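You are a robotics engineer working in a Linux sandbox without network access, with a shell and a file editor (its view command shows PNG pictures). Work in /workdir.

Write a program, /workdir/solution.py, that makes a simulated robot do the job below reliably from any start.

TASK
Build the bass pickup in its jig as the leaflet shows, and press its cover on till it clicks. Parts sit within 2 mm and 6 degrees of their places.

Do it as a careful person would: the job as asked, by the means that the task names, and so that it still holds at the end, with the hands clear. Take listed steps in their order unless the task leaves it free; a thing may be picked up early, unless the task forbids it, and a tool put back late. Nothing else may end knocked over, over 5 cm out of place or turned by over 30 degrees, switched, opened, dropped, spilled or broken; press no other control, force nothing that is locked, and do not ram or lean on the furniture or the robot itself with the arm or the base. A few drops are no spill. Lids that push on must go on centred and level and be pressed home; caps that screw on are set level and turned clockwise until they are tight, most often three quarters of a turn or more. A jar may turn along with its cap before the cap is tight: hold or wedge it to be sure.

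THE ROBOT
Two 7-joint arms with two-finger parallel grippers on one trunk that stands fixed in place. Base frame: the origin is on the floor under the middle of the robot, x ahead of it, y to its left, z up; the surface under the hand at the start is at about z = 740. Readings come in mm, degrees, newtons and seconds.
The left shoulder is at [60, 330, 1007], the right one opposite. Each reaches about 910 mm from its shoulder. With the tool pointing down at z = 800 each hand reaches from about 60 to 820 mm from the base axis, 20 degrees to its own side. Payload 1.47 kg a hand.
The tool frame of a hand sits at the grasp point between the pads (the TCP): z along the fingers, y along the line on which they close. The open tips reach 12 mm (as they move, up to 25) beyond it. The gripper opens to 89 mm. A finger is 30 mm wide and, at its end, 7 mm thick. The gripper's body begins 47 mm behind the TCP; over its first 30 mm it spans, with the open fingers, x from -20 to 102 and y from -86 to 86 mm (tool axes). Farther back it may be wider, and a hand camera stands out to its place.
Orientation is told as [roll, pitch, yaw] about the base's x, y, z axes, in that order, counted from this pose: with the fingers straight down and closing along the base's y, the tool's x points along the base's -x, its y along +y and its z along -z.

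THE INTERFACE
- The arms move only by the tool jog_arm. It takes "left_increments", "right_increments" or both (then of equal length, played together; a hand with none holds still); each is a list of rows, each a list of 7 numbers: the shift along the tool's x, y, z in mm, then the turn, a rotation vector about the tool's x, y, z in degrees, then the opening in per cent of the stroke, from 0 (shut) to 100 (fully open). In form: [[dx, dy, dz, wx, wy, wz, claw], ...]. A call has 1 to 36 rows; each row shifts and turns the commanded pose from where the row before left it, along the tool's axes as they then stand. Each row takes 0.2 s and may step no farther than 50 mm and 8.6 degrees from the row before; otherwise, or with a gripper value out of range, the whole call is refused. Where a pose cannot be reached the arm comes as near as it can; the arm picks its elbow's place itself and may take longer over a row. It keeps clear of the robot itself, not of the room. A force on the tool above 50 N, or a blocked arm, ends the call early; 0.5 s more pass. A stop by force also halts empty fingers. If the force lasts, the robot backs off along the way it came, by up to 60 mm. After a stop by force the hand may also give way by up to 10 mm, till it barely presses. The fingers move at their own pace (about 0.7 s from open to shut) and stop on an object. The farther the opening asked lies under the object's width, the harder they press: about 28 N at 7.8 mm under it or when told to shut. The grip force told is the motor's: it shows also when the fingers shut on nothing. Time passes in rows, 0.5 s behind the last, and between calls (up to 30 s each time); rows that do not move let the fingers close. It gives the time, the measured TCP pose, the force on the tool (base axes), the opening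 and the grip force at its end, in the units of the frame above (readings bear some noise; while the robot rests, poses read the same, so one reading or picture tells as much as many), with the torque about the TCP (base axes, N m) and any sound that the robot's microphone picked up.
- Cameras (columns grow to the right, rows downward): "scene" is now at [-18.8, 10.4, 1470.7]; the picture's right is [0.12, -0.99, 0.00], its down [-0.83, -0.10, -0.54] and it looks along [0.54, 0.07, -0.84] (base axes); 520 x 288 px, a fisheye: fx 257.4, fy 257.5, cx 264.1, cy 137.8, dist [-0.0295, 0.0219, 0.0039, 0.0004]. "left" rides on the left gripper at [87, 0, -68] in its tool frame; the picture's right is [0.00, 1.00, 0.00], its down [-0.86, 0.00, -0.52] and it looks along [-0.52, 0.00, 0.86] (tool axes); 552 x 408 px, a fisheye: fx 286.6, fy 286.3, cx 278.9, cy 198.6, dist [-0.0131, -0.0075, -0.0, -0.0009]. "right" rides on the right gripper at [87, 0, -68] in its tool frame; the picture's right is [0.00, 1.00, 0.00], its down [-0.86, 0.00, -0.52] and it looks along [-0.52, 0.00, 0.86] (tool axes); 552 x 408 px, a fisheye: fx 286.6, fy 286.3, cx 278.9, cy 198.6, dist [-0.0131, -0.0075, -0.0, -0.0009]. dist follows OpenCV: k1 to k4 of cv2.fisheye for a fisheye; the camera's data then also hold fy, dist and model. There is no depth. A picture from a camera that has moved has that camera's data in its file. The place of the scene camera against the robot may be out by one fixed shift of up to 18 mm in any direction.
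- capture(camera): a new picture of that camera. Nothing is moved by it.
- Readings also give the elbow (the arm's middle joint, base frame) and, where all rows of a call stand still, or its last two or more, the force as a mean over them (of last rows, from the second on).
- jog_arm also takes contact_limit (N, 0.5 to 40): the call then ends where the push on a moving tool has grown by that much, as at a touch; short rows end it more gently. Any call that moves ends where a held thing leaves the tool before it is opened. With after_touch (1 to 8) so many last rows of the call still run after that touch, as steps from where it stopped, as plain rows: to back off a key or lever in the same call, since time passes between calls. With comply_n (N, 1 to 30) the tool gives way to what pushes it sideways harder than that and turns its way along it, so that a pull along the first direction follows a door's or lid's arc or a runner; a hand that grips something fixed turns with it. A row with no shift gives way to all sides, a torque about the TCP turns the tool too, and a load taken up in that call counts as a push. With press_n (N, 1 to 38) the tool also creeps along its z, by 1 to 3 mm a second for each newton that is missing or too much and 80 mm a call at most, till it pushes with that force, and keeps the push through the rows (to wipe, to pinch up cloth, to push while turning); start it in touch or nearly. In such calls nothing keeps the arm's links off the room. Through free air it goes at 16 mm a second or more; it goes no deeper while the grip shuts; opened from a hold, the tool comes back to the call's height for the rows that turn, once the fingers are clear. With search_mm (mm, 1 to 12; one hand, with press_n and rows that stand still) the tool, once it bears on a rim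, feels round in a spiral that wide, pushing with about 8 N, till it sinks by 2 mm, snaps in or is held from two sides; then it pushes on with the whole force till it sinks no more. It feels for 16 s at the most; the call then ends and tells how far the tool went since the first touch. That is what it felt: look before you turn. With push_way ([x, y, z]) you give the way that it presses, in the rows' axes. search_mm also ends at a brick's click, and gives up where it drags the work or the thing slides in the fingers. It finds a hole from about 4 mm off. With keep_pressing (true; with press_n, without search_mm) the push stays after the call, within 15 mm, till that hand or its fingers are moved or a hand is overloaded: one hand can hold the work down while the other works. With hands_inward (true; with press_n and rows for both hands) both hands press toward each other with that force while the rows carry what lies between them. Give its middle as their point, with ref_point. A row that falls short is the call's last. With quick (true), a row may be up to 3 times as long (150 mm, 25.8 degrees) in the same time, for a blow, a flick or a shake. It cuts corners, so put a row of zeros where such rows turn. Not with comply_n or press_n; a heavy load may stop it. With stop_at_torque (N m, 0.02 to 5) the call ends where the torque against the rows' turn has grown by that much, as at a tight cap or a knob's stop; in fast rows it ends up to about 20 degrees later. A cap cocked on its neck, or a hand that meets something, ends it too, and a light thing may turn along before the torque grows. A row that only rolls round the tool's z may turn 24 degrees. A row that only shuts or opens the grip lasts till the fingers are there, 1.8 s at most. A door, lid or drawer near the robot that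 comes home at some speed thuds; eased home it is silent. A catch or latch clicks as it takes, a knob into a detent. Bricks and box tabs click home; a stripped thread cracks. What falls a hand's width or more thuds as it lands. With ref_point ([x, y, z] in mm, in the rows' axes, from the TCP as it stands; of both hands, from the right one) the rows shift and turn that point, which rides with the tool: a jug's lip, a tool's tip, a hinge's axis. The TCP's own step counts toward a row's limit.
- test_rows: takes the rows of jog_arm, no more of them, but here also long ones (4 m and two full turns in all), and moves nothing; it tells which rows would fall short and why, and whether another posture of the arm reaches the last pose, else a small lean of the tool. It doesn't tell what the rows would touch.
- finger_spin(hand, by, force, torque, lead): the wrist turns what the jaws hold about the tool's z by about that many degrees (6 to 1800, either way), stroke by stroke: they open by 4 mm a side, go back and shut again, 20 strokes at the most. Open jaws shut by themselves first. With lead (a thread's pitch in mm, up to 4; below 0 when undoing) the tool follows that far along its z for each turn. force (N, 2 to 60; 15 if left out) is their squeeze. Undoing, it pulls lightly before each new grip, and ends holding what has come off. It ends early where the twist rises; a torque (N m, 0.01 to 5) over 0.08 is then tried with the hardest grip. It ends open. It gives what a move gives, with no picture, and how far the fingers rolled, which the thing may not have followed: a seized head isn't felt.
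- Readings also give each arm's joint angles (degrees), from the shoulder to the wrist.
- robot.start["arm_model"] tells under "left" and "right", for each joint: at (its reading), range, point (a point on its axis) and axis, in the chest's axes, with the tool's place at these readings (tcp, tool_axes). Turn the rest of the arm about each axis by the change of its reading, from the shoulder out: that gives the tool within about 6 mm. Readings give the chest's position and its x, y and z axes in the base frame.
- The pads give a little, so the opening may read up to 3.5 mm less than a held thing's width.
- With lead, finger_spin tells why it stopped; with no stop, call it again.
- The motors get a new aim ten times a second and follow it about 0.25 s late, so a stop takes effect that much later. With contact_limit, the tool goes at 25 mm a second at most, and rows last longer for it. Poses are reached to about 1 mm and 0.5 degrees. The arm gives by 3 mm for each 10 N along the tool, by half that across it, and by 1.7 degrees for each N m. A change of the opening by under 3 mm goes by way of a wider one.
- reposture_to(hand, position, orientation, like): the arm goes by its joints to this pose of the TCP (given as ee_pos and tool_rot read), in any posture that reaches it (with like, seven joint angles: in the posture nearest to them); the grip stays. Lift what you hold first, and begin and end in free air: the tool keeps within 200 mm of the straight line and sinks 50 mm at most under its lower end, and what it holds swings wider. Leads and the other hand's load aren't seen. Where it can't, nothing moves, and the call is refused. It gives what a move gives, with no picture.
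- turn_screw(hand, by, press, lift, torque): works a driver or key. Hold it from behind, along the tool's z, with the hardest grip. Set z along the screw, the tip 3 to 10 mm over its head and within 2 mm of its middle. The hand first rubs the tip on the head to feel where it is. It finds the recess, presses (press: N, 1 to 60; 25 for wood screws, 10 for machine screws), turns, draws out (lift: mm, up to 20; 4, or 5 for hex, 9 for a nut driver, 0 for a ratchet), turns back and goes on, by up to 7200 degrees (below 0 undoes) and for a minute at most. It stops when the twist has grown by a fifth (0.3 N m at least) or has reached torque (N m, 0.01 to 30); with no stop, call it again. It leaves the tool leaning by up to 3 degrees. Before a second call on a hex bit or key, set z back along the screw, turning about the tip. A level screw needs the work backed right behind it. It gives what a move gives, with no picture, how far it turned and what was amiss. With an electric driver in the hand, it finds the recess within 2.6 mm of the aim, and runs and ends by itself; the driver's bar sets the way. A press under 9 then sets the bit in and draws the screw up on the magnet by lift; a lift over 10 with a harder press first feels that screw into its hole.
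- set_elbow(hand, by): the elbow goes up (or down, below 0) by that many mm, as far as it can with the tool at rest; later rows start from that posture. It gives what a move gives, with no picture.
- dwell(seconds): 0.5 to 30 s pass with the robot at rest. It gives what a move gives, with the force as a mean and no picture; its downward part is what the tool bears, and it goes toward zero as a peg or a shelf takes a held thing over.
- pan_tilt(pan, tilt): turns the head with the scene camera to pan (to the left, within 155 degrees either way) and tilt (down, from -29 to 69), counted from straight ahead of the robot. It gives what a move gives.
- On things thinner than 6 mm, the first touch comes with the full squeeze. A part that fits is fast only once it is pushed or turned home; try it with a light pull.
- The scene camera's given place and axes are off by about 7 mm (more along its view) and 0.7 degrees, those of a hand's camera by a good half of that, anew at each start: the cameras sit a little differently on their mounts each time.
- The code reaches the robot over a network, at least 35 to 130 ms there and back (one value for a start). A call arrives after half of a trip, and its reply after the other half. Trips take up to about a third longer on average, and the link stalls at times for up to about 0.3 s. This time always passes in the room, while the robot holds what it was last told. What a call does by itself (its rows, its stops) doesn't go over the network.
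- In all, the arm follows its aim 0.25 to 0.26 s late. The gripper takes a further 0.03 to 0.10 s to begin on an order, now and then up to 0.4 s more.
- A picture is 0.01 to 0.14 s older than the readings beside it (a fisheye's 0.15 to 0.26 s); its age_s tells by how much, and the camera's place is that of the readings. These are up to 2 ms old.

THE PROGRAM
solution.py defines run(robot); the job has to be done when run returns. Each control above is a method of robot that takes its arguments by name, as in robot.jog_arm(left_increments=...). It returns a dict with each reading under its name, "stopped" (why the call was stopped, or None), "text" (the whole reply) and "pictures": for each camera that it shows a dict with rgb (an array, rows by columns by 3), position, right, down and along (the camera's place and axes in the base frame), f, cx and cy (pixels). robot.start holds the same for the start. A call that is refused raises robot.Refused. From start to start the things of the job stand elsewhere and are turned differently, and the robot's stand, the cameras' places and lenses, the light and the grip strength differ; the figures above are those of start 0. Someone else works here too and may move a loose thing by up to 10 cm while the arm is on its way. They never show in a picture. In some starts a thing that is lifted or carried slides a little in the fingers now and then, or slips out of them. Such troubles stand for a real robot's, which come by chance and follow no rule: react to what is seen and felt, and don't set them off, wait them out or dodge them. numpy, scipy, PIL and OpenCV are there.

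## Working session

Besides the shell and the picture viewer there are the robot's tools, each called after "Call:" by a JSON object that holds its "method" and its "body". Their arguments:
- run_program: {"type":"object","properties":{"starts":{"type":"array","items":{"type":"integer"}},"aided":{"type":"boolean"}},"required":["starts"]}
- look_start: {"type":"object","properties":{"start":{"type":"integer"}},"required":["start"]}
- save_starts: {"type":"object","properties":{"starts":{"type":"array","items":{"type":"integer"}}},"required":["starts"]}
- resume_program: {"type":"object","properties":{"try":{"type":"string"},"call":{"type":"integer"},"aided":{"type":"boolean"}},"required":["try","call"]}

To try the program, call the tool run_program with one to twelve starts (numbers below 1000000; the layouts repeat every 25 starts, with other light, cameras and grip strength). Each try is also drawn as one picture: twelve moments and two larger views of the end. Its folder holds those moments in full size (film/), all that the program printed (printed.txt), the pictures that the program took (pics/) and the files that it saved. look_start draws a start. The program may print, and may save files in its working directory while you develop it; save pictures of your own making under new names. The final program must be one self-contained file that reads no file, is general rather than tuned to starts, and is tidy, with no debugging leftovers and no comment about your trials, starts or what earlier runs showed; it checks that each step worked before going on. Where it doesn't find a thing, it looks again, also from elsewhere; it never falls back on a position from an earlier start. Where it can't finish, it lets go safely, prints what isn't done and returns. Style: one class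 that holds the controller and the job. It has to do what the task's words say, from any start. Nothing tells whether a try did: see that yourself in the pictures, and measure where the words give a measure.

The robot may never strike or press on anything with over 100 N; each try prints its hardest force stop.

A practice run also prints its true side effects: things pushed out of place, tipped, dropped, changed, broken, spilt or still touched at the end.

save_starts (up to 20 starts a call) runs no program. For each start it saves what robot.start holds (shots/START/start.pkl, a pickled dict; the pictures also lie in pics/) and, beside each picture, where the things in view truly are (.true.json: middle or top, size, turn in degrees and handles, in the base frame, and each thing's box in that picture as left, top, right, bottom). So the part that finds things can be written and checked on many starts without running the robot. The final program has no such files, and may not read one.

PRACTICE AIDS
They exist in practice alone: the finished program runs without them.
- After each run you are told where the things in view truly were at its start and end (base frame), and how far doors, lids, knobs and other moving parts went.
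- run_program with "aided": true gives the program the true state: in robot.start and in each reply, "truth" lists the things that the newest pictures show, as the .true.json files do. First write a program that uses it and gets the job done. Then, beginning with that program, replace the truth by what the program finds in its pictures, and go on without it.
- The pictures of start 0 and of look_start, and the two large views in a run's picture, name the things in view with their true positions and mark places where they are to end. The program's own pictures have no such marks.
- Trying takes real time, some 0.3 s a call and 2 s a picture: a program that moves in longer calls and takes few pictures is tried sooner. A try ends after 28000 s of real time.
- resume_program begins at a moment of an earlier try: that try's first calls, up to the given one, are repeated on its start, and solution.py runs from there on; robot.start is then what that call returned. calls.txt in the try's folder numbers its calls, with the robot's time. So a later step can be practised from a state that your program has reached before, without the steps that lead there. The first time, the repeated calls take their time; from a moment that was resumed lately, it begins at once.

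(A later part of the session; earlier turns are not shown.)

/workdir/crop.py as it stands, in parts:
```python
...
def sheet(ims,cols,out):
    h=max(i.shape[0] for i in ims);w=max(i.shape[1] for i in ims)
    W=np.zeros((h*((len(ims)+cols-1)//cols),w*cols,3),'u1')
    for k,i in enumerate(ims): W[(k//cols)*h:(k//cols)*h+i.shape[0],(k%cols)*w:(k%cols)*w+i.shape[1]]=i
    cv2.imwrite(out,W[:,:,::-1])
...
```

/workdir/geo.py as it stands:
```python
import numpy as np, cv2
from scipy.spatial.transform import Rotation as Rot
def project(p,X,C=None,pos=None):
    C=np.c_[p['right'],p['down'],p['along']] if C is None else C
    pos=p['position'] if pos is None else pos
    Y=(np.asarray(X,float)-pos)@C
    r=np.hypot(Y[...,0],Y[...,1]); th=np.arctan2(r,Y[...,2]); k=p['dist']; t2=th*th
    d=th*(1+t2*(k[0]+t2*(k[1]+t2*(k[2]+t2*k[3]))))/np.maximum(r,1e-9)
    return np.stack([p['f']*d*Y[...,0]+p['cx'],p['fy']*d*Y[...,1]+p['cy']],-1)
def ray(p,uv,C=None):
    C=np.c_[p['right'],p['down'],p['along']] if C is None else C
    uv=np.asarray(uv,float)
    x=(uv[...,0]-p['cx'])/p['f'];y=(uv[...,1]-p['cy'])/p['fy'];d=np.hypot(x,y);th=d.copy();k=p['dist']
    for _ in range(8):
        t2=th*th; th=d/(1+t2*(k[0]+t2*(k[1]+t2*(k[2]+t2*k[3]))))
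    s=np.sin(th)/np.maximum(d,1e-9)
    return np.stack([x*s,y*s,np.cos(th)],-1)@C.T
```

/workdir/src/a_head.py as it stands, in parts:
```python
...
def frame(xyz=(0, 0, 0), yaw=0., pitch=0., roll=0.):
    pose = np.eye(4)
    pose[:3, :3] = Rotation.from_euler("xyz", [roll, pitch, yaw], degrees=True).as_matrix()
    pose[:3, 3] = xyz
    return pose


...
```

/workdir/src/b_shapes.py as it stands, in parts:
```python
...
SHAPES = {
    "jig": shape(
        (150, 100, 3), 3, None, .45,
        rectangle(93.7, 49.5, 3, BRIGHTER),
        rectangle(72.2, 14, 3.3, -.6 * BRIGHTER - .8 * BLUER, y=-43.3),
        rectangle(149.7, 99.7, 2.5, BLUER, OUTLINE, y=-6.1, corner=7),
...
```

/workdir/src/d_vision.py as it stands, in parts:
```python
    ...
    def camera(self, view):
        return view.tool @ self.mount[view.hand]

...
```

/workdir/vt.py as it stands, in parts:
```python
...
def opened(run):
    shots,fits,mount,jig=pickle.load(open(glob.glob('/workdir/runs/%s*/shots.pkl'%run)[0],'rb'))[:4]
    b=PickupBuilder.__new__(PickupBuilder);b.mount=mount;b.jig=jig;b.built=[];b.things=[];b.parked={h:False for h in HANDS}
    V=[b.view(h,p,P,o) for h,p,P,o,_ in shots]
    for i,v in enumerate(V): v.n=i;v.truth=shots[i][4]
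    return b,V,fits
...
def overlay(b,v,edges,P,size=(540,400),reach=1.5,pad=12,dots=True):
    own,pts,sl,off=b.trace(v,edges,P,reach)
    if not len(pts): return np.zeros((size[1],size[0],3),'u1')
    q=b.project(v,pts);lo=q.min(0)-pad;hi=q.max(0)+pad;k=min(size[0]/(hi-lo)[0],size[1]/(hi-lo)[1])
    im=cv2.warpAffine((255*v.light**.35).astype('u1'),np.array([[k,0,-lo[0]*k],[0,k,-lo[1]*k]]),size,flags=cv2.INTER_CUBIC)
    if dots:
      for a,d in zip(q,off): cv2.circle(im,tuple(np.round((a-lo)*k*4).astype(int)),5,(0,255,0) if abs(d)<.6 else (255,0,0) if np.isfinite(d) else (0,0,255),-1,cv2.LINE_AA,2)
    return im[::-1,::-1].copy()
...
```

```bash
cd /workdir; cat src/f_job.py
```

```text
    # ------------------------------------------------------------------ handling

    def come_over(self, hand, item, pose, opening):
        """Brings the tool over a pose at a thing, looking on the way whether that is still there."""
        top = max(self.table(hand) + 32, corners_of(item)[:, 2].max() + 7)
        self.lost = item.pose
        for dz, gap in ((TRAVEL_Z - pose[2, 3], STROKE), (top - self.lowest(pose, opening), opening)):
            before = item.pose
            self.travel(hand, lifted(pose, dz), gap)
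            if not self.still_there(self.look(hand), item):
                raise Setback(f"the {item.kind} is no longer where it was")
            pose = level(item.pose) @ inv(level(before)) @ pose
        return pose

    def take(self, plan):
        """Grips a part and lifts it."""
        item, hand, width = plan.item, plan.hand, grip_width(plan.item.kind, plan.held)
        grasp = self.come_over(hand, item, plan.pose, width + plan.margin)
        if self.clearance(grasp, width + plan.margin, self.obstacles(item)) < 0:
            raise Setback(f"there is no room for the fingers at the {item.kind}")
        self.go(hand, lifted(grasp, self.aim[hand][2, 3] - grasp[2, 3] - 4), step=3)
        if self.feel(hand, grasp, step=1.5):
            if self.pose(hand)[2, 3] > grasp[2, 3] + (2.5 if item.astray else 1.2):
                raise Setback(f"the fingers met something beside the {item.kind}")
            self.move(hand, raised(self.aim[hand], .5), rest=0)
        self.set_fingers(hand, 0)
        if not width - 4.5 < self.opening(hand) < width + 1.5:
            self.set_fingers(hand, max(width, self.opening(hand)) + 6)
            raise Setback(f"the fingers missed the {item.kind}")
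        held = inv(self.pose(hand)) @ grasp @ plan.held
        held[1, 3] = plan.held[1, 3]
        self.things = [other for other in self.things if other is not item]
        self.load = Record(kind=item.kind, hand=hand, pose=held, origin=self.pose(hand) @ held)
        self.go(hand, raised(self.aim[hand], 6), step=2, rest=0)

    def see_load(self):
        """Looks how the part lies in the fingers, where it can slide and swivel between the pads."""
        load, view = self.load, self.look(self.load.hand)
        pinch, expected = frame((0, 0, fingertip(self.opening(load.hand)) - 3)), view.tool @ load.pose
        if load.kind == "pole":
            guesses, spread = [raised(expected, -dz) for dz in (0, 3, 6)], (1, 1, 1.2, 1, 1, .5)
        else:
            guesses, spread = [view.tool @ pinch @ frame((x, 0, z), pitch=swivel) @ inv(pinch) @ load.pose for x, z, swivel
                               in product((0, -4, 4, -8, 8), (0, 3, 6), (0, -7, 7, -15, 15))], (1.5, .3, .8, 1, 3, .5)
        best = 0, None
        for guess in guesses:
            pose, match = self.fit([view], HELD[load.kind], guess, spread)
            if match > best[0] + .1:
                best = match, pose
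            if match > .7:
                break
        match, pose = best
        if match < .5:
            raise Setback(f"the {load.kind} does not show in the fingers")
        if load.kind == "pole":
            # Its distance from the camera does not show, so a larger shift is taken for a slide downward.
            ray = pose[:3, 3] - self.camera(view)[:3, 3]
            ray /= norm(ray[:2])
            away = (pose - expected)[:2, 3] @ ray[:2]
            pose = shifted(pose, ray * (np.clip(away, -.6, .6) - away))
        load.pose = inv(view.tool) @ pose

    def let_go(self):
        hand, width = self.load.hand, grip_width(self.load.kind, self.load.pose)
        self.set_fingers(hand, width + 6)
        self.load = None
        self.go(hand, raised(self.aim[hand], 10), step=3, rest=0)

    def put_down(self, seat):
        """Stands the held part on a free piece of the table from which it can go on, or else back where it was."""
        load, hand, others = self.load, self.load.hand, points_of(self.things)
        on_edge = load.kind in ("fallen bar", "fallen coil")
        spots = sorted(product((-100, -125, -150, -175), range(-270, 241, 30)),
                       key=lambda spot: abs(spot[0] + 125) + abs(self.jig[hand][1, 3] + spot[1]))
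        for gap, (x, y), yaw in product((35, 25, 12)[not on_edge:], spots, (90, 45, 135, 0)):
            item = thing(load.kind, frame(self.jig[hand][:3, 3] + (x, y, -JIG_FLOOR), yaw), "fallen" in load.kind)
            if self.room(item, others) > gap and self.bare(item):
                pose = self.stance_at(hand, item, load.pose, self.obstacles(item))[1]
                if pose is not None and (on_edge or getattr(self.plan(item, seat), "direct", False)):
                    break
        else:
            item, pose = thing(load.kind, load.origin, True), load.origin @ inv(load.pose)
        self.travel(hand, raised(pose, 14))
        if self.feel(hand, raised(pose, -4), 2):
            self.move(hand, raised(self.aim[hand], .3), rest=0)
        if on_edge:
            return self.topple()
        self.let_go()
        self.things.append(item)

    def topple(self):
        """Lets go of a part that stands on its edge, and tips it over with one finger."""
        load, hand = self.load, self.load.hand
        _, width, height = SHAPES[load.kind].size
        top = apply(self.aim[hand] @ load.pose, (0, 0, height))[2]
        self.set_fingers(hand, width + height + 4)
        self.load = None
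        pose = raised(self.aim[hand], top - 3.5 - self.lowest(self.aim[hand], width + height + 4))
        self.go(hand, pose, pose @ frame((0, height + 5, 0)), step=2)
        self.rise(hand)
        self.survey()

    def slide(self, item, goals):
        """Slides a part, under the shut fingers, through some level poses. Returns the hand that did it."""
        model, options = SHAPES[item.kind], []
        own = apply(item.pose, model.solid[model.solid[:, 2] > model.face + 5])
        obstacles, way = np.vstack([self.obstacles(item), own]), goals[-1][:3, 3] - item.pose[:3, 3]
        for hand, lean, aside in product(HANDS, (0, 10, 20, 28), (0, -5, 5)):
            tip = frame((13 * (lean > 0), 0, -fingertip(0)))
            poses = [level(face_of(item)) @ tool((0, aside, 2), turn, lean) @ tip for turn in range(0, 360, 15)]
            cost, pose = self.stance(hand, [pose for pose in poses if self.in_reach(hand, shifted(pose, way))],
                                     0, obstacles)
            if pose is not None:
                options.append((cost + lean / 5 + abs(aside) / 5, hand, pose))
        if not options:
            raise Setback(f"the {item.kind} is out of the fingers' reach")
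        _, hand, pose = min(options, key=lambda option: option[0])
        pose = self.come_over(hand, item, pose, 0)
        self.go(hand, raised(pose, 3 + tilt(item.pose) / 3), step=3)
        self.feel(hand, raised(pose, -9), 2)
        touch = inv(level(item.pose)) @ self.aim[hand]
        self.move(hand, rest=3, press_n=5)
        touch[2, 3] = self.aim[hand][2, 3] - item.pose[2, 3]
        self.move(hand, *[raised(goal, item.pose[2, 3] - goal[2, 3]) @ touch for goal in goals], step=2, press_n=5)
        self.rise(hand)
        return hand

    def drag(self, item, seat):
        """Slides a part that cannot be gripped to where it can."""
        flat = raised(level(item.pose), max(corners_of(item)[:, 2].min(), self.table("left")) - item.pose[2, 3])
        things, self.things = self.things, [other for other in self.things if other is not item]
        others, ways = points_of(self.standing()), []
        least = min(self.room(thing(item.kind, flat), others), 4) - .5
        for bearing in range(0, 360, 20):
            for distance in range(5, 76, 5):
                way = apply(frame(yaw=bearing), (distance, 0, 0))
                moved = thing(item.kind, shifted(flat, way))
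                if self.room(moved, others) < least:
                    break
                plan = distance % 15 == 0 and self.plan(moved, seat)
                if plan:
                    ways.append((plan.cost + distance / 20, shifted(flat, 1.2 * way)))
        self.things = things
        if not ways:
            raise Setback(f"the {item.kind} is out of the fingers' reach")
        self.slide(item, [min(ways, key=lambda way: way[0])[1]])
        self.survey()

    # ------------------------------------------------------------------ assembling

    def seat_of(self, kind, place):
        """A part's seat in the jig's frame, going by where the parts under it lie."""
        if kind == "pole":
            coil = level(min(self.built[2:4], key=lambda coil: abs(coil.pose[1, 3] - place[1])).pose)
            return frame((*apply(coil, (place[0], 0, 0))[:2], place[2]))
        if self.built:
            plate = level(self.built[0].pose)
            return raised(plate, -plate[2, 3]) @ frame(place)
        return frame(place)

    def off_seat(self, item, seat):
        """How far a part's corners are beside their places, and over them; its pose is in the jig's frame."""
        corners = np.zeros((1, 3)) if item.kind == "pole" else SHAPES[item.kind].corners[::2]
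        off = min((apply(inv(seat) @ item.pose @ frame(yaw=turn), corners) - corners for turn in (0, 180)), key=norm)
        return abs(off[:, :2]).max(), off[:, 2].max()

    def over_wood(self, hand, pose):
        """Shifts a tool pose so that the foot of the held pole shows against the jig's bare margin."""
        jig = self.jig[hand]
        eye, foot = (apply(inv(jig) @ pose, point) for point in (self.mount[hand][:3, 3], self.load.pose[:3, 3]))
        behind = foot + (foot - eye) * (3 - foot[2]) / (foot - eye)[2]
        spot = (63 * np.sign(apply(inv(jig), SHOULDER[hand])[0]), -8, 3)
        return self.drawn_in(hand, shifted(pose, jig[:3, :3] @ (spot - behind)))

    def insert(self, seat):
        """Lowers the held part into its seat, feeling round for the way in, and lets it go."""
        load, hand, kind = self.load, self.load.hand, self.load.kind
        part, jig, width = PARTS[kind], self.jig[hand], SHAPES[kind].size[1]
        goal = self.seating(hand, kind, seat, load.pose)[1]
        if goal is not None:
            hover = raised(goal, part.entry + 10 - seat[2, 3]) @ inv(load.pose)
            self.travel(hand, self.over_wood(hand, raised(hover, 2)) if kind == "pole" else hover)
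            self.see_load()
        if self.seating(hand, kind, seat, load.pose)[1] is None:
            raise Setback(f"the {kind} cannot be seated as it is held")
        pose = goal @ inv(load.pose)
        self.go(hand, raised(pose, part.entry + 10 - seat[2, 3]), step=15)
        end = max(-1, jig[2, 3] + part.floor - self.lowest(pose, width))
        height, reached = part.entry + 3 - seat[2, 3], {}
        for spot in FEELING + [None]:
            enough, spot = (part.sunk, spot) if spot else (part.caught, min(reached, key=reached.get))
            aside = shifted(pose, jig[:3, :3] @ (*spot, 0))
            self.go(hand, raised(aside, height), step=2)
            touched = self.feel(hand, raised(aside, end))
            reached[spot] = (self.pose(hand) @ load.pose)[2, 3] - jig[2, 3]
            if touched:
                self.move(hand, raised(self.aim[hand], .5 if reached[spot] < enough else 3), step=1.5, rest=0)
            if reached[spot] < enough or not touched:
                return self.let_go()
            height = max(reached.values()) + 3 - seat[2, 3]
        raise Setback(f"the {kind} does not go into its seat")

    def push_home(self, item, seat):
        """Slides a part that has fallen on its seat, or beside it, the rest of the way."""
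        goal = self.jig["left"] @ seat
        turn = wrap(heading(item.pose[:3, 0]) - heading(goal[:3, 0]) + 90) < 0
        goal = frame(goal[:3, 3], heading(item.pose[:3, 0])) if item.kind == "pole" else goal @ frame(yaw=180 * turn)
        hand = self.slide(item, [goal @ wiggle for wiggle in WIGGLE])
        self.things = [other for other in self.things if other is not item]
        return hand

    def inspect(self, hand, kind, seat):
        """Looks, if need be from several sides, whether a part is seated; returns its pose in the jig's frame."""
        jig = self.jig[hand]
        spread = {"pole": (.3, .3, 3, .1, .1, .1), "bar": (2, 2, .1, .1, .1, 2)}.get(kind, (2,) * 6)
        self.rise(hand, jig[2, 3] + 65)
        self.set_fingers(hand, STROKE)
        for again in (False, True):
            views = self.look_round(jig @ seat, hand) if again else [self.look(hand)]
            pose, match = self.fit(views, SEATED[kind], jig @ seat, spread)
            item = thing(kind, inv(jig) @ pose)
            aside, over = self.off_seat(item, seat)
            shows = kind != "bar" or self.looks_like(views[0], thing(kind, pose))
            if shows and match > .45 and aside < 2.5 and over < 2.2:
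                return item
        raise Setback(f"the {kind} does not sit in its seat")

    def press_cover(self):
        """Presses on the cover's margins, with rising force, till it clicks."""
        top = level(self.built[-1].pose) @ frame((0, 0, 20 + fingertip(37)))
        options = [(self.stance(hand, [self.jig[hand] @ top @ tool((0, 0, 0), turn) for turn in (0, 180)],
                                37, self.obstacles(thing("cover", self.jig[hand]), self.things)), hand) for hand in HANDS]
        (_, pose), hand = min(options, key=lambda option: option[0][0] + self.parked[option[1]])
        self.travel(hand, raised(pose, 6), 37)
        self.feel(hand, raised(pose, -3))
        for force in (6, 12, 20, 30):
            self.move(hand, rest=6, press_n=force)
            if self.clicked() and force > 10:
                break
        self.rise(hand)
        if not self.clicked():
            raise Setback("the cover does not click")

    def clicked(self):
        return "snap" in self.heard or "click" in self.heard

    # ------------------------------------------------------------------ the job

    def choose(self, items, seat):
        """The plan for the part that is the easiest to take, or None."""
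        best = None
        for plan in filter(None, (self.plan(item, seat) for item in sorted(items, key=lambda item: item.pose[0, 3]))):
            best = plan if not best or plan.cost < best.cost else best
            if best.cost < 9:
                break
        return best

    def step(self):
        """Brings the next part into its seat, or at least to a better place on the table."""
        kind = self.todo[0][0]
        items = [item for item in self.things if kind in item.kind]
        items = [item for item in items if item.astray] or items
        if not items:
            raise Setback(f"the {kind} is not to be seen")
        steps, aside, over = [step for step in self.todo if step[0] == kind], np.inf, np.inf
        if items[0].astray and items[0].kind == kind:
            fallen = thing(kind, inv(self.jig["left"]) @ items[0].pose)
            steps.sort(key=lambda step: self.off_seat(fallen, self.seat_of(*step)))
            aside, over = self.off_seat(fallen, self.seat_of(*steps[0]))
        seat = self.seat_of(*steps[0])
        plan = self.choose(items, seat)
        if (aside < 2.5 and over < 2.2) or (aside < 25 and not plan and kind in ("baseplate", "bar")):
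            hand = self.push_home(items[0], seat)
        elif not plan:
            return self.drag(items[0], seat)
        else:
            self.take(plan)
            if plan.held is RIGHTING:
                self.load.kind, self.load.pose = "pole", self.load.pose @ UPRIGHT
                self.put_down(seat)
                return self.park(plan.hand)
            if not plan.direct:
                return self.put_down(seat)
            hand, self.heard = plan.hand, ""
            self.insert(seat)
        self.built.append(self.inspect(hand, kind, seat))
        self.todo.remove(steps[0])
        self.tries = 0

    def free_hands(self):
        """Puts down what is still held, and takes both arms aside."""
        if self.load:
            self.set_fingers(self.load.hand, 0)
            self.put_down(self.seat_of(*self.todo[0]))
        for hand in HANDS:
            self.park(hand)

    def build(self):
        known = False
        while self.tries < 12:
            self.tries += 1
            try:
                if not known:
                    self.free_hands()
                if not self.jig:
                    self.find_jig()
                if not self.todo:
                    self.press_cover()
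                    break
                if not known:
                    self.survey()
                    known = True
                self.step()
            except (Setback, self.robot.Refused) as trouble:
                print("Setback:", trouble)
                known = False
        for hand in HANDS:
            self.park(hand)
```

```bash
cd /workdir; cat src/dev_run.py src/dev_drop.py se.py vt.py lg.py ed.py; nproc
```

```text
import pickle, time, traceback
np.set_printoptions(precision=2,suppress=True,linewidth=220)
NAME=dict(holder='pole holder',cover='pickup cover',baseplate='pickup baseplate',rest='magnet rest',coil='wound coil',pole='pole piece',bar='ferrite bar',leaflet='leaflet')
def six(P): return np.r_[P[:3,3],np.degrees(untwist(inv(frame(yaw=heading(P[:3,0])))@P)[3:5]),heading(P[:3,0])]
def txt(a):
    if isinstance(a,np.ndarray) and a.shape==(4,4): return str(six(a))
    if isinstance(a,Record): return '<'+' '.join('%s=%s'%(k,txt(v)) for k,v in vars(a).items() if k not in('lens','light'))+'>'
    if isinstance(a,(list,tuple)): return '['+', '.join(txt(v) for v in a)+']' if len(a)<20 else '[%d]'%len(a)
    if isinstance(a,np.ndarray): return str(a) if a.size<13 else 'arr%s'%(a.shape,)
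    if isinstance(a,float): return '%.2f'%a
    return str(a)
class Dev(PickupBuilder):
    def say(s,*a): s.logf.write('%6.1f '%s.readings['time']+' '.join(txt(v) for v in a)+'\n');s.logf.flush()
    def __init__(s,robot):
        s.logf=open('log.txt','w');s.shots=[];s.fits=[];s.quiet=0;s.seen=[];s.strays=[]
        super().__init__(robot);s.first=[t for t in robot.start.get('truth') or [] if t['name'] in NAME.values()]
    def call(s,control,**k):
        o=super().call(control,**k)
        if (o.get('stopped') and 'as much as was asked' not in o['stopped']) or o.get('heard') or any('out of reach' in q for q in o):
            s.say('  !!',control,o.get('stopped'),o.get('heard'),[(q,o[q]) for q in o if 'out of reach' in q],*[(h,o[h+'_ee_pos'],o[h+'_opening']) for h in HANDS if not s.parked[h]])
        s.watch(control,o)
        return o
    def watch(s,control,o):
        T=o.get('truth') or [];held=None
        if s.load and s.claw[s.load.hand]==0:
            P=s.pose(s.load.hand);want=apply(P@s.load.pose,(0,0,SHAPES[s.load.kind].size[2]/2))
            c=[t for t in T if t['name']==NAME[s.load.kind.split()[-1]]]
            if c:
                held=min(c,key=lambda t:norm(want-t['centre']));rel=apply(inv(P),held['centre'])
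                key=getattr(s.load,'rel',None)
                if key is None: s.load.rel=rel
                elif norm(rel-key)>1.6: s.say('  ~~ SLID',s.load.kind,rel-key,held['centre'],'tilt',held['tilt'],'open',s.opening(s.load.hand),control);s.load.rel=rel
        for t in T:
            if t is held or t['name'] not in NAME.values(): continue
            same=[u for u in s.seen if u['name']==t['name'] and norm(np.subtract(u['centre'],t['centre']))<1.8]
            if not same:
                s.seen.append(t)
                if s.things and not any(NAME.get(i.kind)==t['name'] and norm(i.pose[:2,3]-t['centre'][:2])<2.5 for i in s.things) and t['name']!='leaflet' and not(norm(s.jig['left'][:2,3]-t['centre'][:2])<40 and t['tilt']<3):
                    s.say('  ~~ NEW',t['name'],t['centre'],t['yaw'],t['tilt'],control,*[s.pose(h)[:3,3] for h in HANDS if not s.parked[h]])
    def set_fingers(s,hand,opening):
        super().set_fingers(hand,opening)
        if opening==0: s.say('    shut',s.opening(hand),s.readings[hand+'_gripper_force'])
    def look(s,hand):
        s.call("dwell",seconds=.5);o=s.robot.capture(camera=hand)
        v=s.view(hand,o['pictures'][hand],s.pose(hand),s.opening(hand));v.n=len(s.shots)
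        s.truth=o.get('truth') or []
        s.shots.append((hand,v.lens,v.tool,v.opening,s.truth));return v
    def fit(s,views,edges,guess,spread,*a,**k):
        P,q=super().fit(views,edges,guess,spread,*a,**k)
        if not s.quiet and sum(f[1]==[v.n for v in views] for f in s.fits[-3:])<3:
            name=[n+':'+kk for n,d in (('T',{x:m.edges for x,m in SHAPES.items()}),('H',HELD),('S',SEATED),('D',{'pole':LOOKS['pole'][1]})) for kk,e in d.items() if e is edges] or ['?:?']
            near=[t for t in s.truth if t['name']==NAME.get(name[0].split(':')[1].split()[-1]) and norm(np.subtract(t['centre'][:2],P[:2,3]))<12]
            s.say('    fit',name[0],[v.n for v in views],P,'q',q,'d',six(inv(guess)@P),*[(t['centre'][:2],t['foot_top_z'][0],t['yaw'],t['tilt']) for t in near[:1]])
            s.fits.append((name[0],[v.n for v in views],guess,P,q))
        return P,q
    def find(s,*a,**k):
        s.quiet+=1
        try: r=super().find(*a,**k)
        finally: s.quiet-=1
        s.say('  find',a[1],a[2],[np.round(six(i.pose)[[0,1,5]]) for i in r]);return r
    def feel(s,hand,goal,*a,**k):
        r=super().feel(hand,goal,*a,**k)
        s.say('    feel',r,'at',s.pose(hand)[:3,3],'miss',s.pose(hand)[:3,3]-goal[:3,3],'F',s.readings[hand+'_wrist_force']);return r
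    def identify(s,*a):
        r=super().identify(*a)
        for t in s.first:
            if not any(NAME.get(i.kind)==t['name'] and norm(i.pose[:2,3]-t['centre'][:2])<5 for i in r) and t['name']!='leaflet': s.say('  ~~ GONE',t['name'],t['centre'])
        s.first=[];return r
    def search(s,views,kind,others,count):
        s.quiet+=1;t=time.time()
        try: r=super().search(views,kind,others,count)
        finally: s.quiet-=1
        s.strays.append((kind,[v.n for v in views],[(o.kind,o.pose) for o in others],count,s.lost))
        s.say('  search',kind,[v.n for v in views][:3],'t',round(time.time()-t),*[x for m,i in sorted(r,key=lambda e:-e[0])[:1] for x in (m,i.pose)]);return r
def logged(name):
    f=getattr(PickupBuilder,name)
    def g(s,*a,**k):
        if name!='see_load': s.say(name,*a)
        try: r=f(s,*a,**k)
        except Setback as e: s.say('SETBACK in',name,e);raise
        if name=='see_load': s.say(' -> load',s.load.pose)
        if r is not None: s.say(' ->',name,r)
        return r
    setattr(Dev,name,g)
for n in 'survey take see_load insert inspect press_cover drag put_down find_stray push_home slide'.split():
    if hasattr(PickupBuilder,n): logged(n)
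def run(robot):
    b=Dev(robot);t=time.time()
    try: b.build()
    except Exception as e:
        b.say(traceback.format_exc());print('EXC',repr(e))
    print('built',len(b.built),'robot time',b.readings['time'],'real',round(time.time()-t))
    pickle.dump((b.shots,b.fits,b.mount,b.jig,b.strays),open('shots.pkl','wb'))
import os
class Drop(Dev):
    """opens the fingers in mid-carry"""
    def __init__(s,robot,which,stop):
        super().__init__(robot);s.which=dict(which);s.stop=stop;s.left=None;s.blind=False
        s.rng=np.random.default_rng(int(abs(robot.start['left_ee_pos'][0]*1000+robot.start['right_ee_pos'][1]*77+robot.start['pictures']['scene']['position'][0]*1e4))+SEED)
    def take(s,plan):
        s.left=None;super().take(plan);n=len(s.built)
        if s.which.get(n,0)>0 and 'fallen' not in plan.item.kind: s.which[n]-=1;s.left=int(s.rng.integers(*ROWS))
    def find_stray(s,kind):
        r=super().find_stray(kind);s.blind=not r;return r
    def step(s):
        if len(s.built)>=s.stop or s.tries>7 or s.blind: raise StopIteration
        super().step()
    def call(s,control,**k):
        if control=='jog_arm' and s.load and s.left is not None and s.claw[s.load.hand]==0:
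            key=s.load.hand+'_increments';rows=k[key]
            if 'contact_limit' in k: s.left=0
            if s.left<len(rows):
                w=(grip_width(s.load.kind,s.load.pose)+5)/.885;i=s.left;s.left=None;z=[0.]*6
                rows=rows[:i]+[r[:6]+[w] for r in (rows[i:i+2]*('contact_limit' not in k)+[z]*3)[:3]]
                super().call(control,**{key:rows[:36]});h=s.load.hand;load,s.load=s.load,None
                s.say('  ~~ INJECT',load.kind,'row',i,s.pose(h)[:3,3])
                o=super().call(control,**{key:[[0,0,-8,0,0,0,w]]+[z+[0]]*5});s.load=load;o['stopped']='injected';return o
            s.left-=len(rows)
        return super().call(control,**k)
def run(robot):
    b=Drop(robot,WHICH,STOP);t=time.time()
    try: b.build()
    except StopIteration: pass
    except Exception as e:
        b.say(traceback.format_exc());print('EXC',repr(e))
    print('built',len(b.built),'robot time',b.readings['time'],'real',round(time.time()-t))
    pickle.dump((b.shots,b.fits,b.mount,b.jig,b.strays),open('shots.pkl','wb'))
from vt import *
from multiprocessing import Pool
def cases(pat,count,kinds=None,limit=99):
    out=[]
    for d in sorted(glob.glob('/workdir/runs/%s*'%pat)):
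        run=d.split('/')[-1];st=pickle.load(open(d+'/shots.pkl','rb'))[4];seen=set();n={}
        for kind,ids,others,c,lost in st:
            k=kind.split()[-1]
            if c==count and (not kinds or k in kinds) and ids and (k,ids[0]) not in seen:
                seen.add((k,ids[0]));n[k]=n.get(k,0)+1
                if n[k]<=limit: out.append((run,k,ids,others,c,lost))
    return out
C={}
def truth(V,kind,others):
    T=[]
    for v in V:
        for t in v.truth:
            if t['name']==NAME[kind] and not any(norm(np.subtract(u['centre'],t['centre']))<5 for u in T) and not any(k==kind and norm(P[:2,3]-t['centre'][:2])<4 for k,P in others): T.append(t)
    return T
def one(c):
    run,kind,ids,others,count,lost=c
    if run not in C: C.clear();C[run]=opened(run)
    b,V,F=C[run];b.lost=lost;VV=[V[i] for i in ids];O=[thing(k,P) for k,P in others];t0=time.time()
    r=sorted([e for f in PARTS if kind in f for e in b.search(VV,f,O,count)],key=lambda e:-e[0]);u=[]
    for m,i in r:
        if all(apart(i.pose,j.pose)>4 for _,j in u): u.append((m,i))
    T=truth(VV,kind,others);s='%s %s v%d %ds T%s'%(run,kind,ids[0],time.time()-t0,[[int(x) for x in t['centre']+[t['yaw'],t['tilt']]] for t in T])
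    for m,i in u[:2]:
        c=apply(i.pose,(0,0,SHAPES[i.kind].size[2]/2));d=min([norm(c-t['centre']) for t in T]+[99])
        s+=' | %s %.2f %s'%('OK%.1f'%d if d<4 else 'BAD',m,'' if d<1.5 else i.kind[0]+str(np.round(np.r_[c,show(i.pose)[3:]]).astype(int).tolist()))
    return s
if __name__=='__main__':
    cs=cases(sys.argv[1],int(sys.argv[2]),sys.argv[3].split(','),int(sys.argv[4]))
    cv2.setNumThreads(1)
    with Pool(2) as p:
        for s in p.imap(one,cs,chunksize=max(1,len(cs)//8)): print(s,flush=True)
import time,sys,pickle,glob
def build(files,extra=''):
    src=''.join(open('/workdir/src/'+f+'.py').read() for f in files)+extra
    g={};open('/workdir/built','w').write(src);exec(compile(src,'/workdir/built','exec'),g);return g
G=build(['a_head','b_shapes','c_init','c_motion','d_vision','e_plan','f_job']);globals().update(G)
np.set_printoptions(precision=2,suppress=True,linewidth=200)
from crop import sheet
def opened(run):
    shots,fits,mount,jig=pickle.load(open(glob.glob('/workdir/runs/%s*/shots.pkl'%run)[0],'rb'))[:4]
    b=PickupBuilder.__new__(PickupBuilder);b.mount=mount;b.jig=jig;b.built=[];b.things=[];b.parked={h:False for h in HANDS}
    V=[b.view(h,p,P,o) for h,p,P,o,_ in shots]
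    for i,v in enumerate(V): v.n=i;v.truth=shots[i][4]
    return b,V,fits
def show(P): return np.r_[P[:3,3],np.degrees(untwist(inv(frame(yaw=heading(P[:3,0])))@P)[3:5]),heading(P[:3,0])]
def raw(v): return (255*v.light**.4).astype('u1')[::-1,::-1].copy()
def overlay(b,v,edges,P,size=(540,400),reach=1.5,pad=12,dots=True):
    own,pts,sl,off=b.trace(v,edges,P,reach)
    if not len(pts): return np.zeros((size[1],size[0],3),'u1')
    q=b.project(v,pts);lo=q.min(0)-pad;hi=q.max(0)+pad;k=min(size[0]/(hi-lo)[0],size[1]/(hi-lo)[1])
    im=cv2.warpAffine((255*v.light**.35).astype('u1'),np.array([[k,0,-lo[0]*k],[0,k,-lo[1]*k]]),size,flags=cv2.INTER_CUBIC)
    if dots:
      for a,d in zip(q,off): cv2.circle(im,tuple(np.round((a-lo)*k*4).astype(int)),5,(0,255,0) if abs(d)<.6 else (255,0,0) if np.isfinite(d) else (0,0,255),-1,cv2.LINE_AA,2)
    return im[::-1,::-1].copy()
def zoom(b,v,X,half=40,size=320):
    q=b.project(v,apply(inv(b.camera(v)),np.array(X,float)));k=size/2/half
    return cv2.warpAffine((255*v.light**.35).astype('u1'),np.array([[k,0,-(q[0]-half)*k],[0,k,-(q[1]-half)*k]]),(size,size),flags=cv2.INTER_CUBIC)[::-1,::-1].copy()
NAME=dict(holder='pole holder',cover='pickup cover',baseplate='pickup baseplate',rest='magnet rest',coil='wound coil',pole='pole piece',bar='ferrite bar',leaflet='leaflet')
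def surveys(run):
    """the view lists of each survey of a run, with the merged truth"""
    b,V,F=opened(run);out=[];i=0
    issv=[abs(b.camera(v)[2,3]-b.jig['left'][2,3]-240)<5 for v in V]
    while i<len(V):
        if issv[i]:
            j=i
            while j<len(V) and j<i+8 and issv[j]: j+=1
            T=[]
            for v in V[i:j][::-1]:
                for t in v.truth:
                    if not any(u['name']==t['name'] and norm(np.subtract(u['centre'],t['centre']))<6 for u in T): T.append(t)
            if j-i>5: out.append((V[i:j],T))
            i=j
        else: i+=1
    return b,out
import sys,glob,re
def nums(s,n): return '('+','.join(str(round(float(x))) for x in re.findall(r'-?\d+\.?\d*',s)[:n])+')'
for d in sorted(glob.glob('/workdir/runs/%s*'%sys.argv[1])):
    out=[];last=None
    for l in open(d+'/log.txt'):
        t=l[:6].strip().split('.')[0];r=l[7:].strip()
        if 'INJECT' in r: out.append('\n  %s DROP %s'%(t,r.split()[2]))
        elif r.startswith('~~ NEW'):
            e='new %s%s'%(r.split()[3][:5],nums(r,5))
            if out and out[-1].startswith('new '+r.split()[3][:5]): out[-1]=e
            else: out.append(e)
        elif r.startswith('~~ GONE'): out.append('GONE '+r.split()[3]+nums(r,2))
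        elif r.startswith('SETBACK'):
            e=' '.join(r.split()[3:])
            if (t,e)!=last and not('slipped' in e and any('DROP' in o for o in out[-3:])): out.append('%s !%s'%(t,e[:60]))
            last=(t,e)
        elif r.startswith('-> find_stray'): out.append('found '+(re.search(r'kind=(.*?) pose',r).group(1)+nums(r,6) if 'kind' in r else 'NOTHING'))
        elif r.split()[:1] in (['drag'],['put_down'],['push_home'],['topple']): out.append(r.split()[0])
        elif r.startswith('-> inspect') and out and not out[-1].startswith('SEATED'): out.append('SEATED')
        elif r.startswith('!!') and 'left the tool' not in r and 'injected' not in r and not re.search('thud|snap|click|knock',r): out.append(t+' '+r[:110])
        elif 'Error' in l: out.append(l.strip()[:150])
    print('==',d.split('/')[-1],' '.join(out))
def sub(p,a,b):
    p='/workdir/src/'+p+'.py';s=open(p).read();assert a in s,(p,a);open(p,'w').write(s.replace(a,b))
def between(p,a,b,new):
    p='/workdir/src/'+p+'.py';s=open(p).read();i=s.index(a);j=s.index(b,i) if b else len(s);open(p,'w').write(s[:i]+new+s[j:])
2
```

```bash
cd /workdir; cp -r src src_v4; python3 lg.py 027 | cut -c1-900; python3 lg.py 026 | cut -c1-700
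```

```text
== 027_start28 
  189 DROP bar new bar(583,13,765,-96,180) found bar(583,14,761,0,0,83) drag new bar(564,7,745,-94,90) found bar(617,12,777,0,0,90) 500 !the bar is no longer where it was found bar(621,11,778,0,0,90) 756 !the bar is no longer where it was found bar(654,141,751,-1,2,166) drag 955 !the bar is no longer where it was found bar(670,220,747,0,-1,35) drag found bar(669,219,748,0,1,36) drag new coil(663,222,751,35,90) found fallen bar(567,4,746,0,0,90)
== 027_start32 
  180 DROP bar new bar(509,96,743,-86,0) found bar(519,92,761,5,-35,77) 380 !the bar is no longer where it was found bar(563,97,765,0,-1,90) push_home 624 !the bar does not sit in its seat found bar(519,105,759,0,0,90) drag new rest(462,67,747,-83,0) found bar(562,104,765,0,0,90) push_home 1028 !the bar does not sit in its seat found bar(513,84,758,0,1,90) drag new rest(437,70,747,-83,0) found bar(562,104,764,0,-1,90) push_home 1489 !the bar does not sit in its seat found bar(475,217,750,0,-4,96)
== 027_start33 
  187 DROP bar found bar(636,7,761,0,0,97) drag new bar(675,9,764,-90,180) SEATED 
  532 DROP coil new coil(489,123,746,-93,0) SEATED 
  640 DROP coil new coil(655,98,746,-3,0) drag new coil(659,134,746,-3,0) SEATED 
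  809 DROP pole new piece(688,48,792,25,0) found pole(687,49,779,0,0,0) SEATED 
  974 DROP pole new piece(574,-252,745,-38,90) found fallen pole(574,-252,740,0,0,52) put_down new piece(498,72,745,-45,90) put_down new piece(524,70,752,-19,0) SEATED 
  1212 DROP pole found pole(555,105,740,0,0,0) SEATED
== 027_start34 drag new basep(746,221,751,93,0) SEATED 
  249 DROP bar new bar(579,116,743,-88,0) drag 288 !the bar is out of the fingers' reach drag 332 !the bar is out of the fingers' reach drag 374 !the bar is out of the fingers' reach drag 416 !the bar is out of the fingers' reach drag 457 !the bar is out of the fingers' reach drag 499 !the bar is out of the fingers' reach
== 027_start35 
  180 DROP bar found bar(675,61,761,0,0,89) push_home SEATED 
  359 DROP coil new coil(572,90,751,-176,90) found fallen coil(571,90,740,0,0,4) put_down new coil(526,106,751,180,90) found fallen coil(527,106,740,0,0,0) put_down found fallen coil(526,105,740,0,0,0) put_down found fallen coil(527,106,740,0,0,0) put_down found fallen coil(525,106,740,0,0,0) put_down new coil(524,105,751,180,90) found fallen coil(523,105,740,0,0,0) put_down found fallen coil(526,106,740,0,0,0)
== 027_start36 
  179 DROP bar new bar(528,-134,757,-90,0) SEATED 
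  281 DROP coil found coil(636,-40,768,0,0,90) push_home SEATED 
  465 DROP coil new coil(669,89,751,10,90) found fallen coil(670,89,740,0,0,10) put_down new coil(484,-19,751,45,90) found fallen coil(484,-20,740,0,0,45) put_down found fallen coil(484,-19,740,0,0,45) put_down new coil(486,-19,751,45,90) found fallen coil(485,-19,740,0,0,45) put_down new coil(476,-9,751,45,90) found fallen coil(486,-20,740,0,0,45) put_down found fallen coil(485,-19,740,0,0,45) put_down found fallen coil(489,-15,740,0,0,45)
== 026_start25 
  147 DROP baseplate new basep(600,215,751,-124,0) SEATED 
  258 DROP bar found bar(674,60,761,11,0,90) push_home SEATED 
  462 DROP coil found coil(687,60,767,1,0,90) push_home SEATED drag new coil(574,12,746,-96,0) 
  694 DROP coil new coil(663,60,773,-90,180) SEATED new piece(608,182,745,121,90) 
  796 DROP pole found fallen pole(606,183,740,0,0,30) new piece(606,184,745,119,91) put_down new piece(502,0,745,135,90) 1110 !the fallen pole is no longer where it was found fallen pole(319,221,780,0,0,90) 1344 !the fallen pole is no longer where it was 1357 !! jog_arm None None [[right hand out of reach, approached as far as the arm can, row 3 (row 3: the arm is str 1357 !right hand out of reach, approached as far as the arm can 1369 !! jog_arm None None [[right hand out of reach, approached as far as the arm can, row 3 (row 3: the arm is str 1369 !right hand out of reach, approached as far as the arm can 1381 !! jog_arm None None [[right hand out of reach, approached as far as the arm can
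== 026_start26 
  156 DROP baseplate found baseplate(675,-40,759,0,0,90) push_home SEATED 
  349 DROP bar found bar(674,-40,761,13,0,90) push_home SEATED 
  562 DROP coil new coil(620,79,751,-30,90) found coil(662,-47,756,-3,1,89) push_home 898 !the coil is no longer where it was found coil(663,-48,758,-8,2,89) push_home 1079 !the coil is no longer where it was found coil(643,-48,758,24,0,90) push_home 1258 !the coil is no longer where it was found coil(667,-41,759,-44,-3,88) push_home 1493 !the coil is no longer where it was found coil(659,-41,755,8,5,84) push_home 1683 !the coil is no longer where it was found NOTHING
== 026_start27 
  157 DROP baseplate new basep(478,143,762,169,15) found baseplate(480,143,751,0,14,169) SEATED 
  368 DROP bar found bar(577,59,762,-28,-1,90) push_home 561 !the bar does not sit in its seat found bar(574,60,761,9,0,90) push_home SEATED 
  779 DROP coil new coil(625,260,746,20,0) SEATED 
  894 DROP coil new coil(699,136,746,42,180) drag new coil(563,60,773,90,180) SEATED 
  1064 DROP pole new piece(395,141,752,-92,0) SEATED 
  1166 DROP pole new piece(583,6,768,-10,96) found fallen pole(597,58,787,0,0,90) 1417 !the fallen pole is no longer where it was found pole(305,-112,786,0,0,0) 1715 !the fingers missed the pole found fallen pole(225,-43,780,0,0,89) 2006 !the fallen pole is no longer where it was found fallen pole(230,60,784,0,0,0) 2250 !the fallen pole is no longer where it was found fallen pole(587,2,784,0,0,83) 2534 !the fallen pole is no longer where it was found fallen pole(600,29,791,0,0,90) 2814 !the fallen pole is no longer where it was found fallen pole(573,79,784,0,0,89)
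== 026_start29 
  150 DROP baseplate new basep(565,93,751,129,0) SEATED 
  252 DROP bar found bar(516,-23,754,5,0,84) SEATED 
  411 DROP coil new coil(706,6,771,90,16) found coil(705,6,765,14,0,90) push_home new coil(704,10,772,90,19) 596 !the coil does not sit in its seat found coil(702,10,766,19,0,90) push_home 787 !the coil does not sit in its seat found coil(701,11,766,20,0,90) push_home 974 !the coil does not sit in its seat found coil(701,11,766,19,0,90) push_home new coil(704,12,771,90,18) 1163 !the coil does not sit in its seat found coil(701,11,766,21,-1,90) push_home new coil(706,11,771,90,17) 1348 !the coil does not sit in its seat found coil(702,11,766,17,0,90) push_home 1537 !the coil does not sit in its seat found coil(704,11,766,14,0,90)
== 026_start30 
  145 DROP baseplate new basep(561,141,771,-30,5) found baseplate(562,140,761,0,9,150) SEATED 
  349 DROP bar found bar(624,60,761,9,0,90) push_home SEATED 
  529 DROP coil found coil(636,60,768,1,0,90) push_home SEATED drag new coil(528,7,746,101,0) 
  767 DROP coil found coil(613,60,767,1,0,90) push_home SEATED 
  945 DROP pole new piece(554,57,745,-154,90) found fallen pole(650,45,774,0,0,90) drag 1218 !the fallen pole is no longer where it was found fallen pole(600,-67,748,0,0,90) drag 1308 !the fallen pole is out of the fingers' reach found fallen pole(553,56,740,0,0,117) put_down new piece(525,-30,745,-45,90) SEATED 1656 !the fallen pole is no longer where it was found fallen pole(518,-28,747,0,0,45) 1930 !the fallen pole is no longer where it was found fallen pole(526,-28,740,0,0,45) put_down new piece(526,0,752,4,0) 
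  2148 DROP pole new piece(638,-2,767,0,90) found fallen pole(640,-3,758,0,0,91) drag 2323 !the fallen pole is no longer where it was found fallen pole(638,-29,740,0,0,90) 2588 !the fallen pole is no longer where it was found fallen pole(640,-3,757,0,0,91) drag 2866 !the fallen pole is no longer where it was found fallen pole(640,-3,757,0,0,91)
== 026_start31 
  144 DROP baseplate new basep(616,126,751,-14,0) SEATED 
  248 DROP bar found bar(626,10,762,-24,0,90) push_home 434 !the bar does not sit in its seat found bar(624,9,761,12,0,90) push_home 626 !the bar does not sit in its seat found bar(626,9,762,-22,0,90) push_home 809 !the bar does not sit in its seat found bar(623,9,762,29,0,90) push_home 997 !the bar does not sit in its seat found bar(624,9,761,11,0,90) push_home 1139 !the bar is no longer where it was found bar(625,9,761,-22,0,90) push_home 1324 !the bar does not sit in its seat found bar(623,9,762,32,-1,90)
```

```bash
cd /workdir; time OMP_NUM_THREADS=1 python3 se.py 02[67] 3 bar 6 | cut -c1-220
```

```text
Still running in the background as job /tmp/bash_jobs.1000/3f377d46ad77 (pid 6907).
```

```bash
cat /tmp/bash_jobs.1000/3f377d46ad77/stdout /tmp/bash_jobs.1000/3f377d46ad77/stderr | cut -c1-190
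```

```text
026_start25 bar v52 41s T[[674, 60, 764, -90, 0]] | OK1.0 0.90  | BAD 0.76 b[675, 65, 765, 0, 0, 90]
026_start26 bar v62 39s T[[674, -40, 764, -89, 0]] | OK0.7 0.87  | BAD 0.79 b[675, -35, 764, 0, 0, 90]
026_start27 bar v63 37s T[[576, 60, 764, -90, 0]] | OK0.7 0.89  | BAD 0.77 b[576, 55, 764, 0, 0, 90]
026_start27 bar v88 41s T[[574, 60, 764, -90, 0]] | OK0.4 0.93  | BAD 0.80 b[574, 56, 764, 1, 0, 90]
026_start29 bar v43 37s T[[517, -23, 757, -96, 0]] | OK0.5 0.92  | BAD 0.80 b[516, -28, 757, 0, 0, 84]
026_start30 bar v63 37s T[[624, 60, 764, -90, 0]] | OK0.6 0.94  | BAD 0.81 b[625, 55, 764, 1, 0, 90]
026_start31 bar v52 37s T[[625, 10, 764, -90, 0]] | OK0.6 0.91  | BAD 0.78 b[625, 6, 763, 0, -1, 89]
026_start31 bar v77 36s T[[624, 9, 764, -90, 0]] | OK0.6 0.92  | BAD 0.80 b[624, 5, 764, 0, 0, 90]
026_start31 bar v102 43s T[[625, 9, 764, -90, 0]] | OK0.4 0.90  | BAD 0.78 b[625, 14, 764, 0, 0, 90]
026_start31 bar v127 37s T[[625, 10, 764, -89, 0]] | OK0.3 0.92  | BAD 0.75 b[625, 5, 764, 0, 0, 90]
026_start31 bar v152 36s T[[624, 9, 764, -90, 0]] | OK0.5 0.93  | BAD 0.77 b[624, 15, 764, 0, 0, 90]
026_start31 bar v172 46s T[[624, 9, 764, -90, 0]] | OK0.7 0.93  | BAD 0.80 b[624, 4, 763, 0, -1, 90]
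027_start28 bar v41 45s T[[583, 13, 765, -96, 180]] | OK1.0 0.89  | BAD 0.76 b[583, 19, 764, 1, -1, 83]
027_start28 bar v62 41s T[[564, 7, 745, -94, 90]] | BAD 0.71 b[617, 12, 780, 0, 0, 90] | BAD 0.60 f[612, 17, 767, 0, 0, 90]
027_start28 bar v83 39s T[[564, 7, 745, -94, 90]] | BAD 0.67 b[621, 11, 781, 0, 0, 90] | BAD 0.65 b[622, 24, 782, 0, -1, 89]
027_start28 bar v86 43s T[[564, 7, 745, -94, 90]] | BAD 0.65 b[613, 4, 767, 0, 0, 90] | BAD 0.60 b[563, -8, 760, 0, 0, 90]
027_start28 bar v89 38s T[[564, 7, 745, -94, 90]] | BAD 0.65 b[669, 219, 750, 0, -1, 35] | BAD 0.58 b[611, 21, 763, 0, 6, 94]
027_start28 bar v109 39s T[[564, 7, 745, -94, 90]] | BAD 0.65 f[618, 17, 775, 0, 0, 90] | BAD 0.64 b[612, 9, 763, 0, 0, 90]
027_start32 bar v41 35s T[[509, 96, 743, -86, 0]] | BAD 0.59 b[463, 230, 741, 0, 1, 101] | BAD 0.59 b[475, 214, 752, 1, -7, 93]
027_start32 bar v44 35s T[[509, 96, 743, -86, 0]] | BAD 0.62 b[519, 90, 763, 5, -35, 77] | BAD 0.61 b[519, 106, 763, 0, 0, 90]
027_start32 bar v64 34s T[[509, 96, 743, -86, 0]] | BAD 0.60 b[563, 97, 768, 0, -1, 90] | BAD 0.59 b[516, 94, 756, 3, -23, 82]
027_start32 bar v67 36s T[[509, 96, 743, -86, 0]] | BAD 0.52 b[563, 104, 765, 0, 0, 90] | BAD 0.49 b[562, 109, 765, 0, 1, 90]
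027_start32 bar v92 34s T[[509, 96, 743, -86, 0]] | BAD 0.55 b[587, 103, 767, 0, -1, 90] | BAD 0.50 b[562, 111, 765, 0, -2, 89]
027_start32 bar v95 34s T[[509, 96, 743, -86, 0]] | BAD 0.62 b[519, 105, 762, 0, 0, 90] | OK4.0 0.62 b[513, 96, 743, 0, 0, 90]
027_start33 bar v41 39s T[[636, 7, 765, -83, 0]] | OK0.8 0.88  | BAD 0.79 b[635, 12, 764, 0, 0, 98]
027_start35 bar v41 44s T[[675, 61, 764, -90, 0]] | OK0.7 0.88  | BAD 0.76 b[675, 56, 764, 0, 0, 90]

real	9m47.864s
user	17m19.496s
sys	0m17.980s
```

```bash
cd /workdir; cat > t3.py <<'EOF'
from vt import *
ims=[]
for run,ids,kind,P in (('027_start28',[62,63,64],'fallen bar',frame((564,7,740),86)),('027_start32',[41,42,43],'bar',frame((509,96,740),94)),('027_start32',[44,45,46],'bar',frame((509,96,740),94))):
    b,V,F=opened(run)
    for i in ids:
        v=V[i];t=[t for t in v.truth if t['name']=='ferrite bar']
        if t: P=frame((*t[0]['centre'][:2],740),t[0]['yaw'])
        print(run,i,b.camera(v)[:3,3],b.jig['left'][:3,3],t[:1] and (t[0]['centre'],t[0]['yaw']))
        ims.append(overlay(b,v,SHAPES[kind].edges,P,size=(400,300),pad=25,dots=False))
sheet(ims,3,'v/a.png') if sheet.__code__.co_argcount>2 else sheet(ims,3)
EOF
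python3 t3.py; sed -n 1,30p crop.py
```

```text
027_start28 62 [643.57  64.77 904.17] [625.06  10.01 759.07] ([564.0, 7.0, 745.0], -94.0)
027_start28 63 [642.98 -20.95 903.98] [625.06  10.01 759.07] ([564.0, 7.0, 745.0], -94.0)
027_start28 64 [563.46 -63.09 904.84] [625.06  10.01 759.07] ([564.0, 7.0, 745.0], -94.0)
027_start32 41 [604.07 160.82 904.58] [575.04 109.97 759.09] ([509.0, 96.0, 743.0], -86.0)
027_start32 42 [613.65  74.   903.64] [575.04 109.97 759.09] ([509.0, 96.0, 743.0], -86.0)
027_start32 43 [540.16  24.72 904.11] [575.04 109.97 759.09] ([509.0, 96.0, 743.0], -86.0)
027_start32 44 [567.23 151.14 904.35] [575.04 109.97 759.09] ([509.0, 96.0, 743.0], -86.0)
027_start32 45 [571.91  64.15 904.59] [575.04 109.97 759.09] ([509.0, 96.0, 743.0], -86.0)
027_start32 46 [497.35  18.27 903.71] [575.04 109.97 759.09] ([509.0, 96.0, 743.0], -86.0)
import pickle,numpy as np,cv2,sys
from geo import *
def cam(p,he):
    C=np.c_[p['right'],p['down'],p['along']]
    u,_,vt=np.linalg.svd(C);C=u@vt
    return C@Rot.from_rotvec(np.radians(he[3:6])).as_matrix(), p['position']+C@np.array(he[:3])
def look(p,he,T,w=130,h=80,res=0.14,gain=1.0):
    # virtual pinhole aimed at T
    C,pos=cam(p,he);T=np.array(T,float)
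    z=T-pos;z/=np.linalg.norm(z);x=-C[:,0]+z*(z@C[:,0]);x/=np.linalg.norm(x);y=np.cross(z,x)
    gx=np.arange(-w/2,w/2,res);gy=np.arange(-h/2,h/2,res)
    X=T+gx[None,:,None]*x+gy[:,None,None]*y
    uv=project(p,X,C,pos).astype('f4')
    im=cv2.remap(p['rgb'],uv[...,0],uv[...,1],cv2.INTER_CUBIC)
    return np.clip(255*(im/255.)**gain,0,255).astype('u1')
def sheet(ims,cols,out):
    h=max(i.shape[0] for i in ims);w=max(i.shape[1] for i in ims)
    W=np.zeros((h*((len(ims)+cols-1)//cols),w*cols,3),'u1')
    for k,i in enumerate(ims): W[(k//cols)*h:(k//cols)*h+i.shape[0],(k%cols)*w:(k%cols)*w+i.shape[1]]=i
    cv2.imwrite(out,W[:,:,::-1])
def load(f): return {s[0]:s for s in pickle.load(open(f,'rb'))}
def ortho(p,he,c,yaw,w,h,res=0.15,gain=1.,grid=10):
    C,pos=cam(p,he);a=np.radians(yaw)
    u=np.array([np.cos(a),np.sin(a),0]);v=np.array([np.sin(a),-np.cos(a),0])
    gx=np.arange(-w/2,w/2,res);gy=np.arange(-h/2,h/2,res)
    X=np.array(c,float)+gx[None,:,None]*u+gy[:,None,None]*v
    uv=project(p,X,C,pos).astype('f4')
    im=cv2.remap(p['rgb'],uv[...,0],uv[...,1],cv2.INTER_CUBIC)
    im=np.clip(255*(im/255.)**gain,0,255).astype('u1')
    if grid:
```

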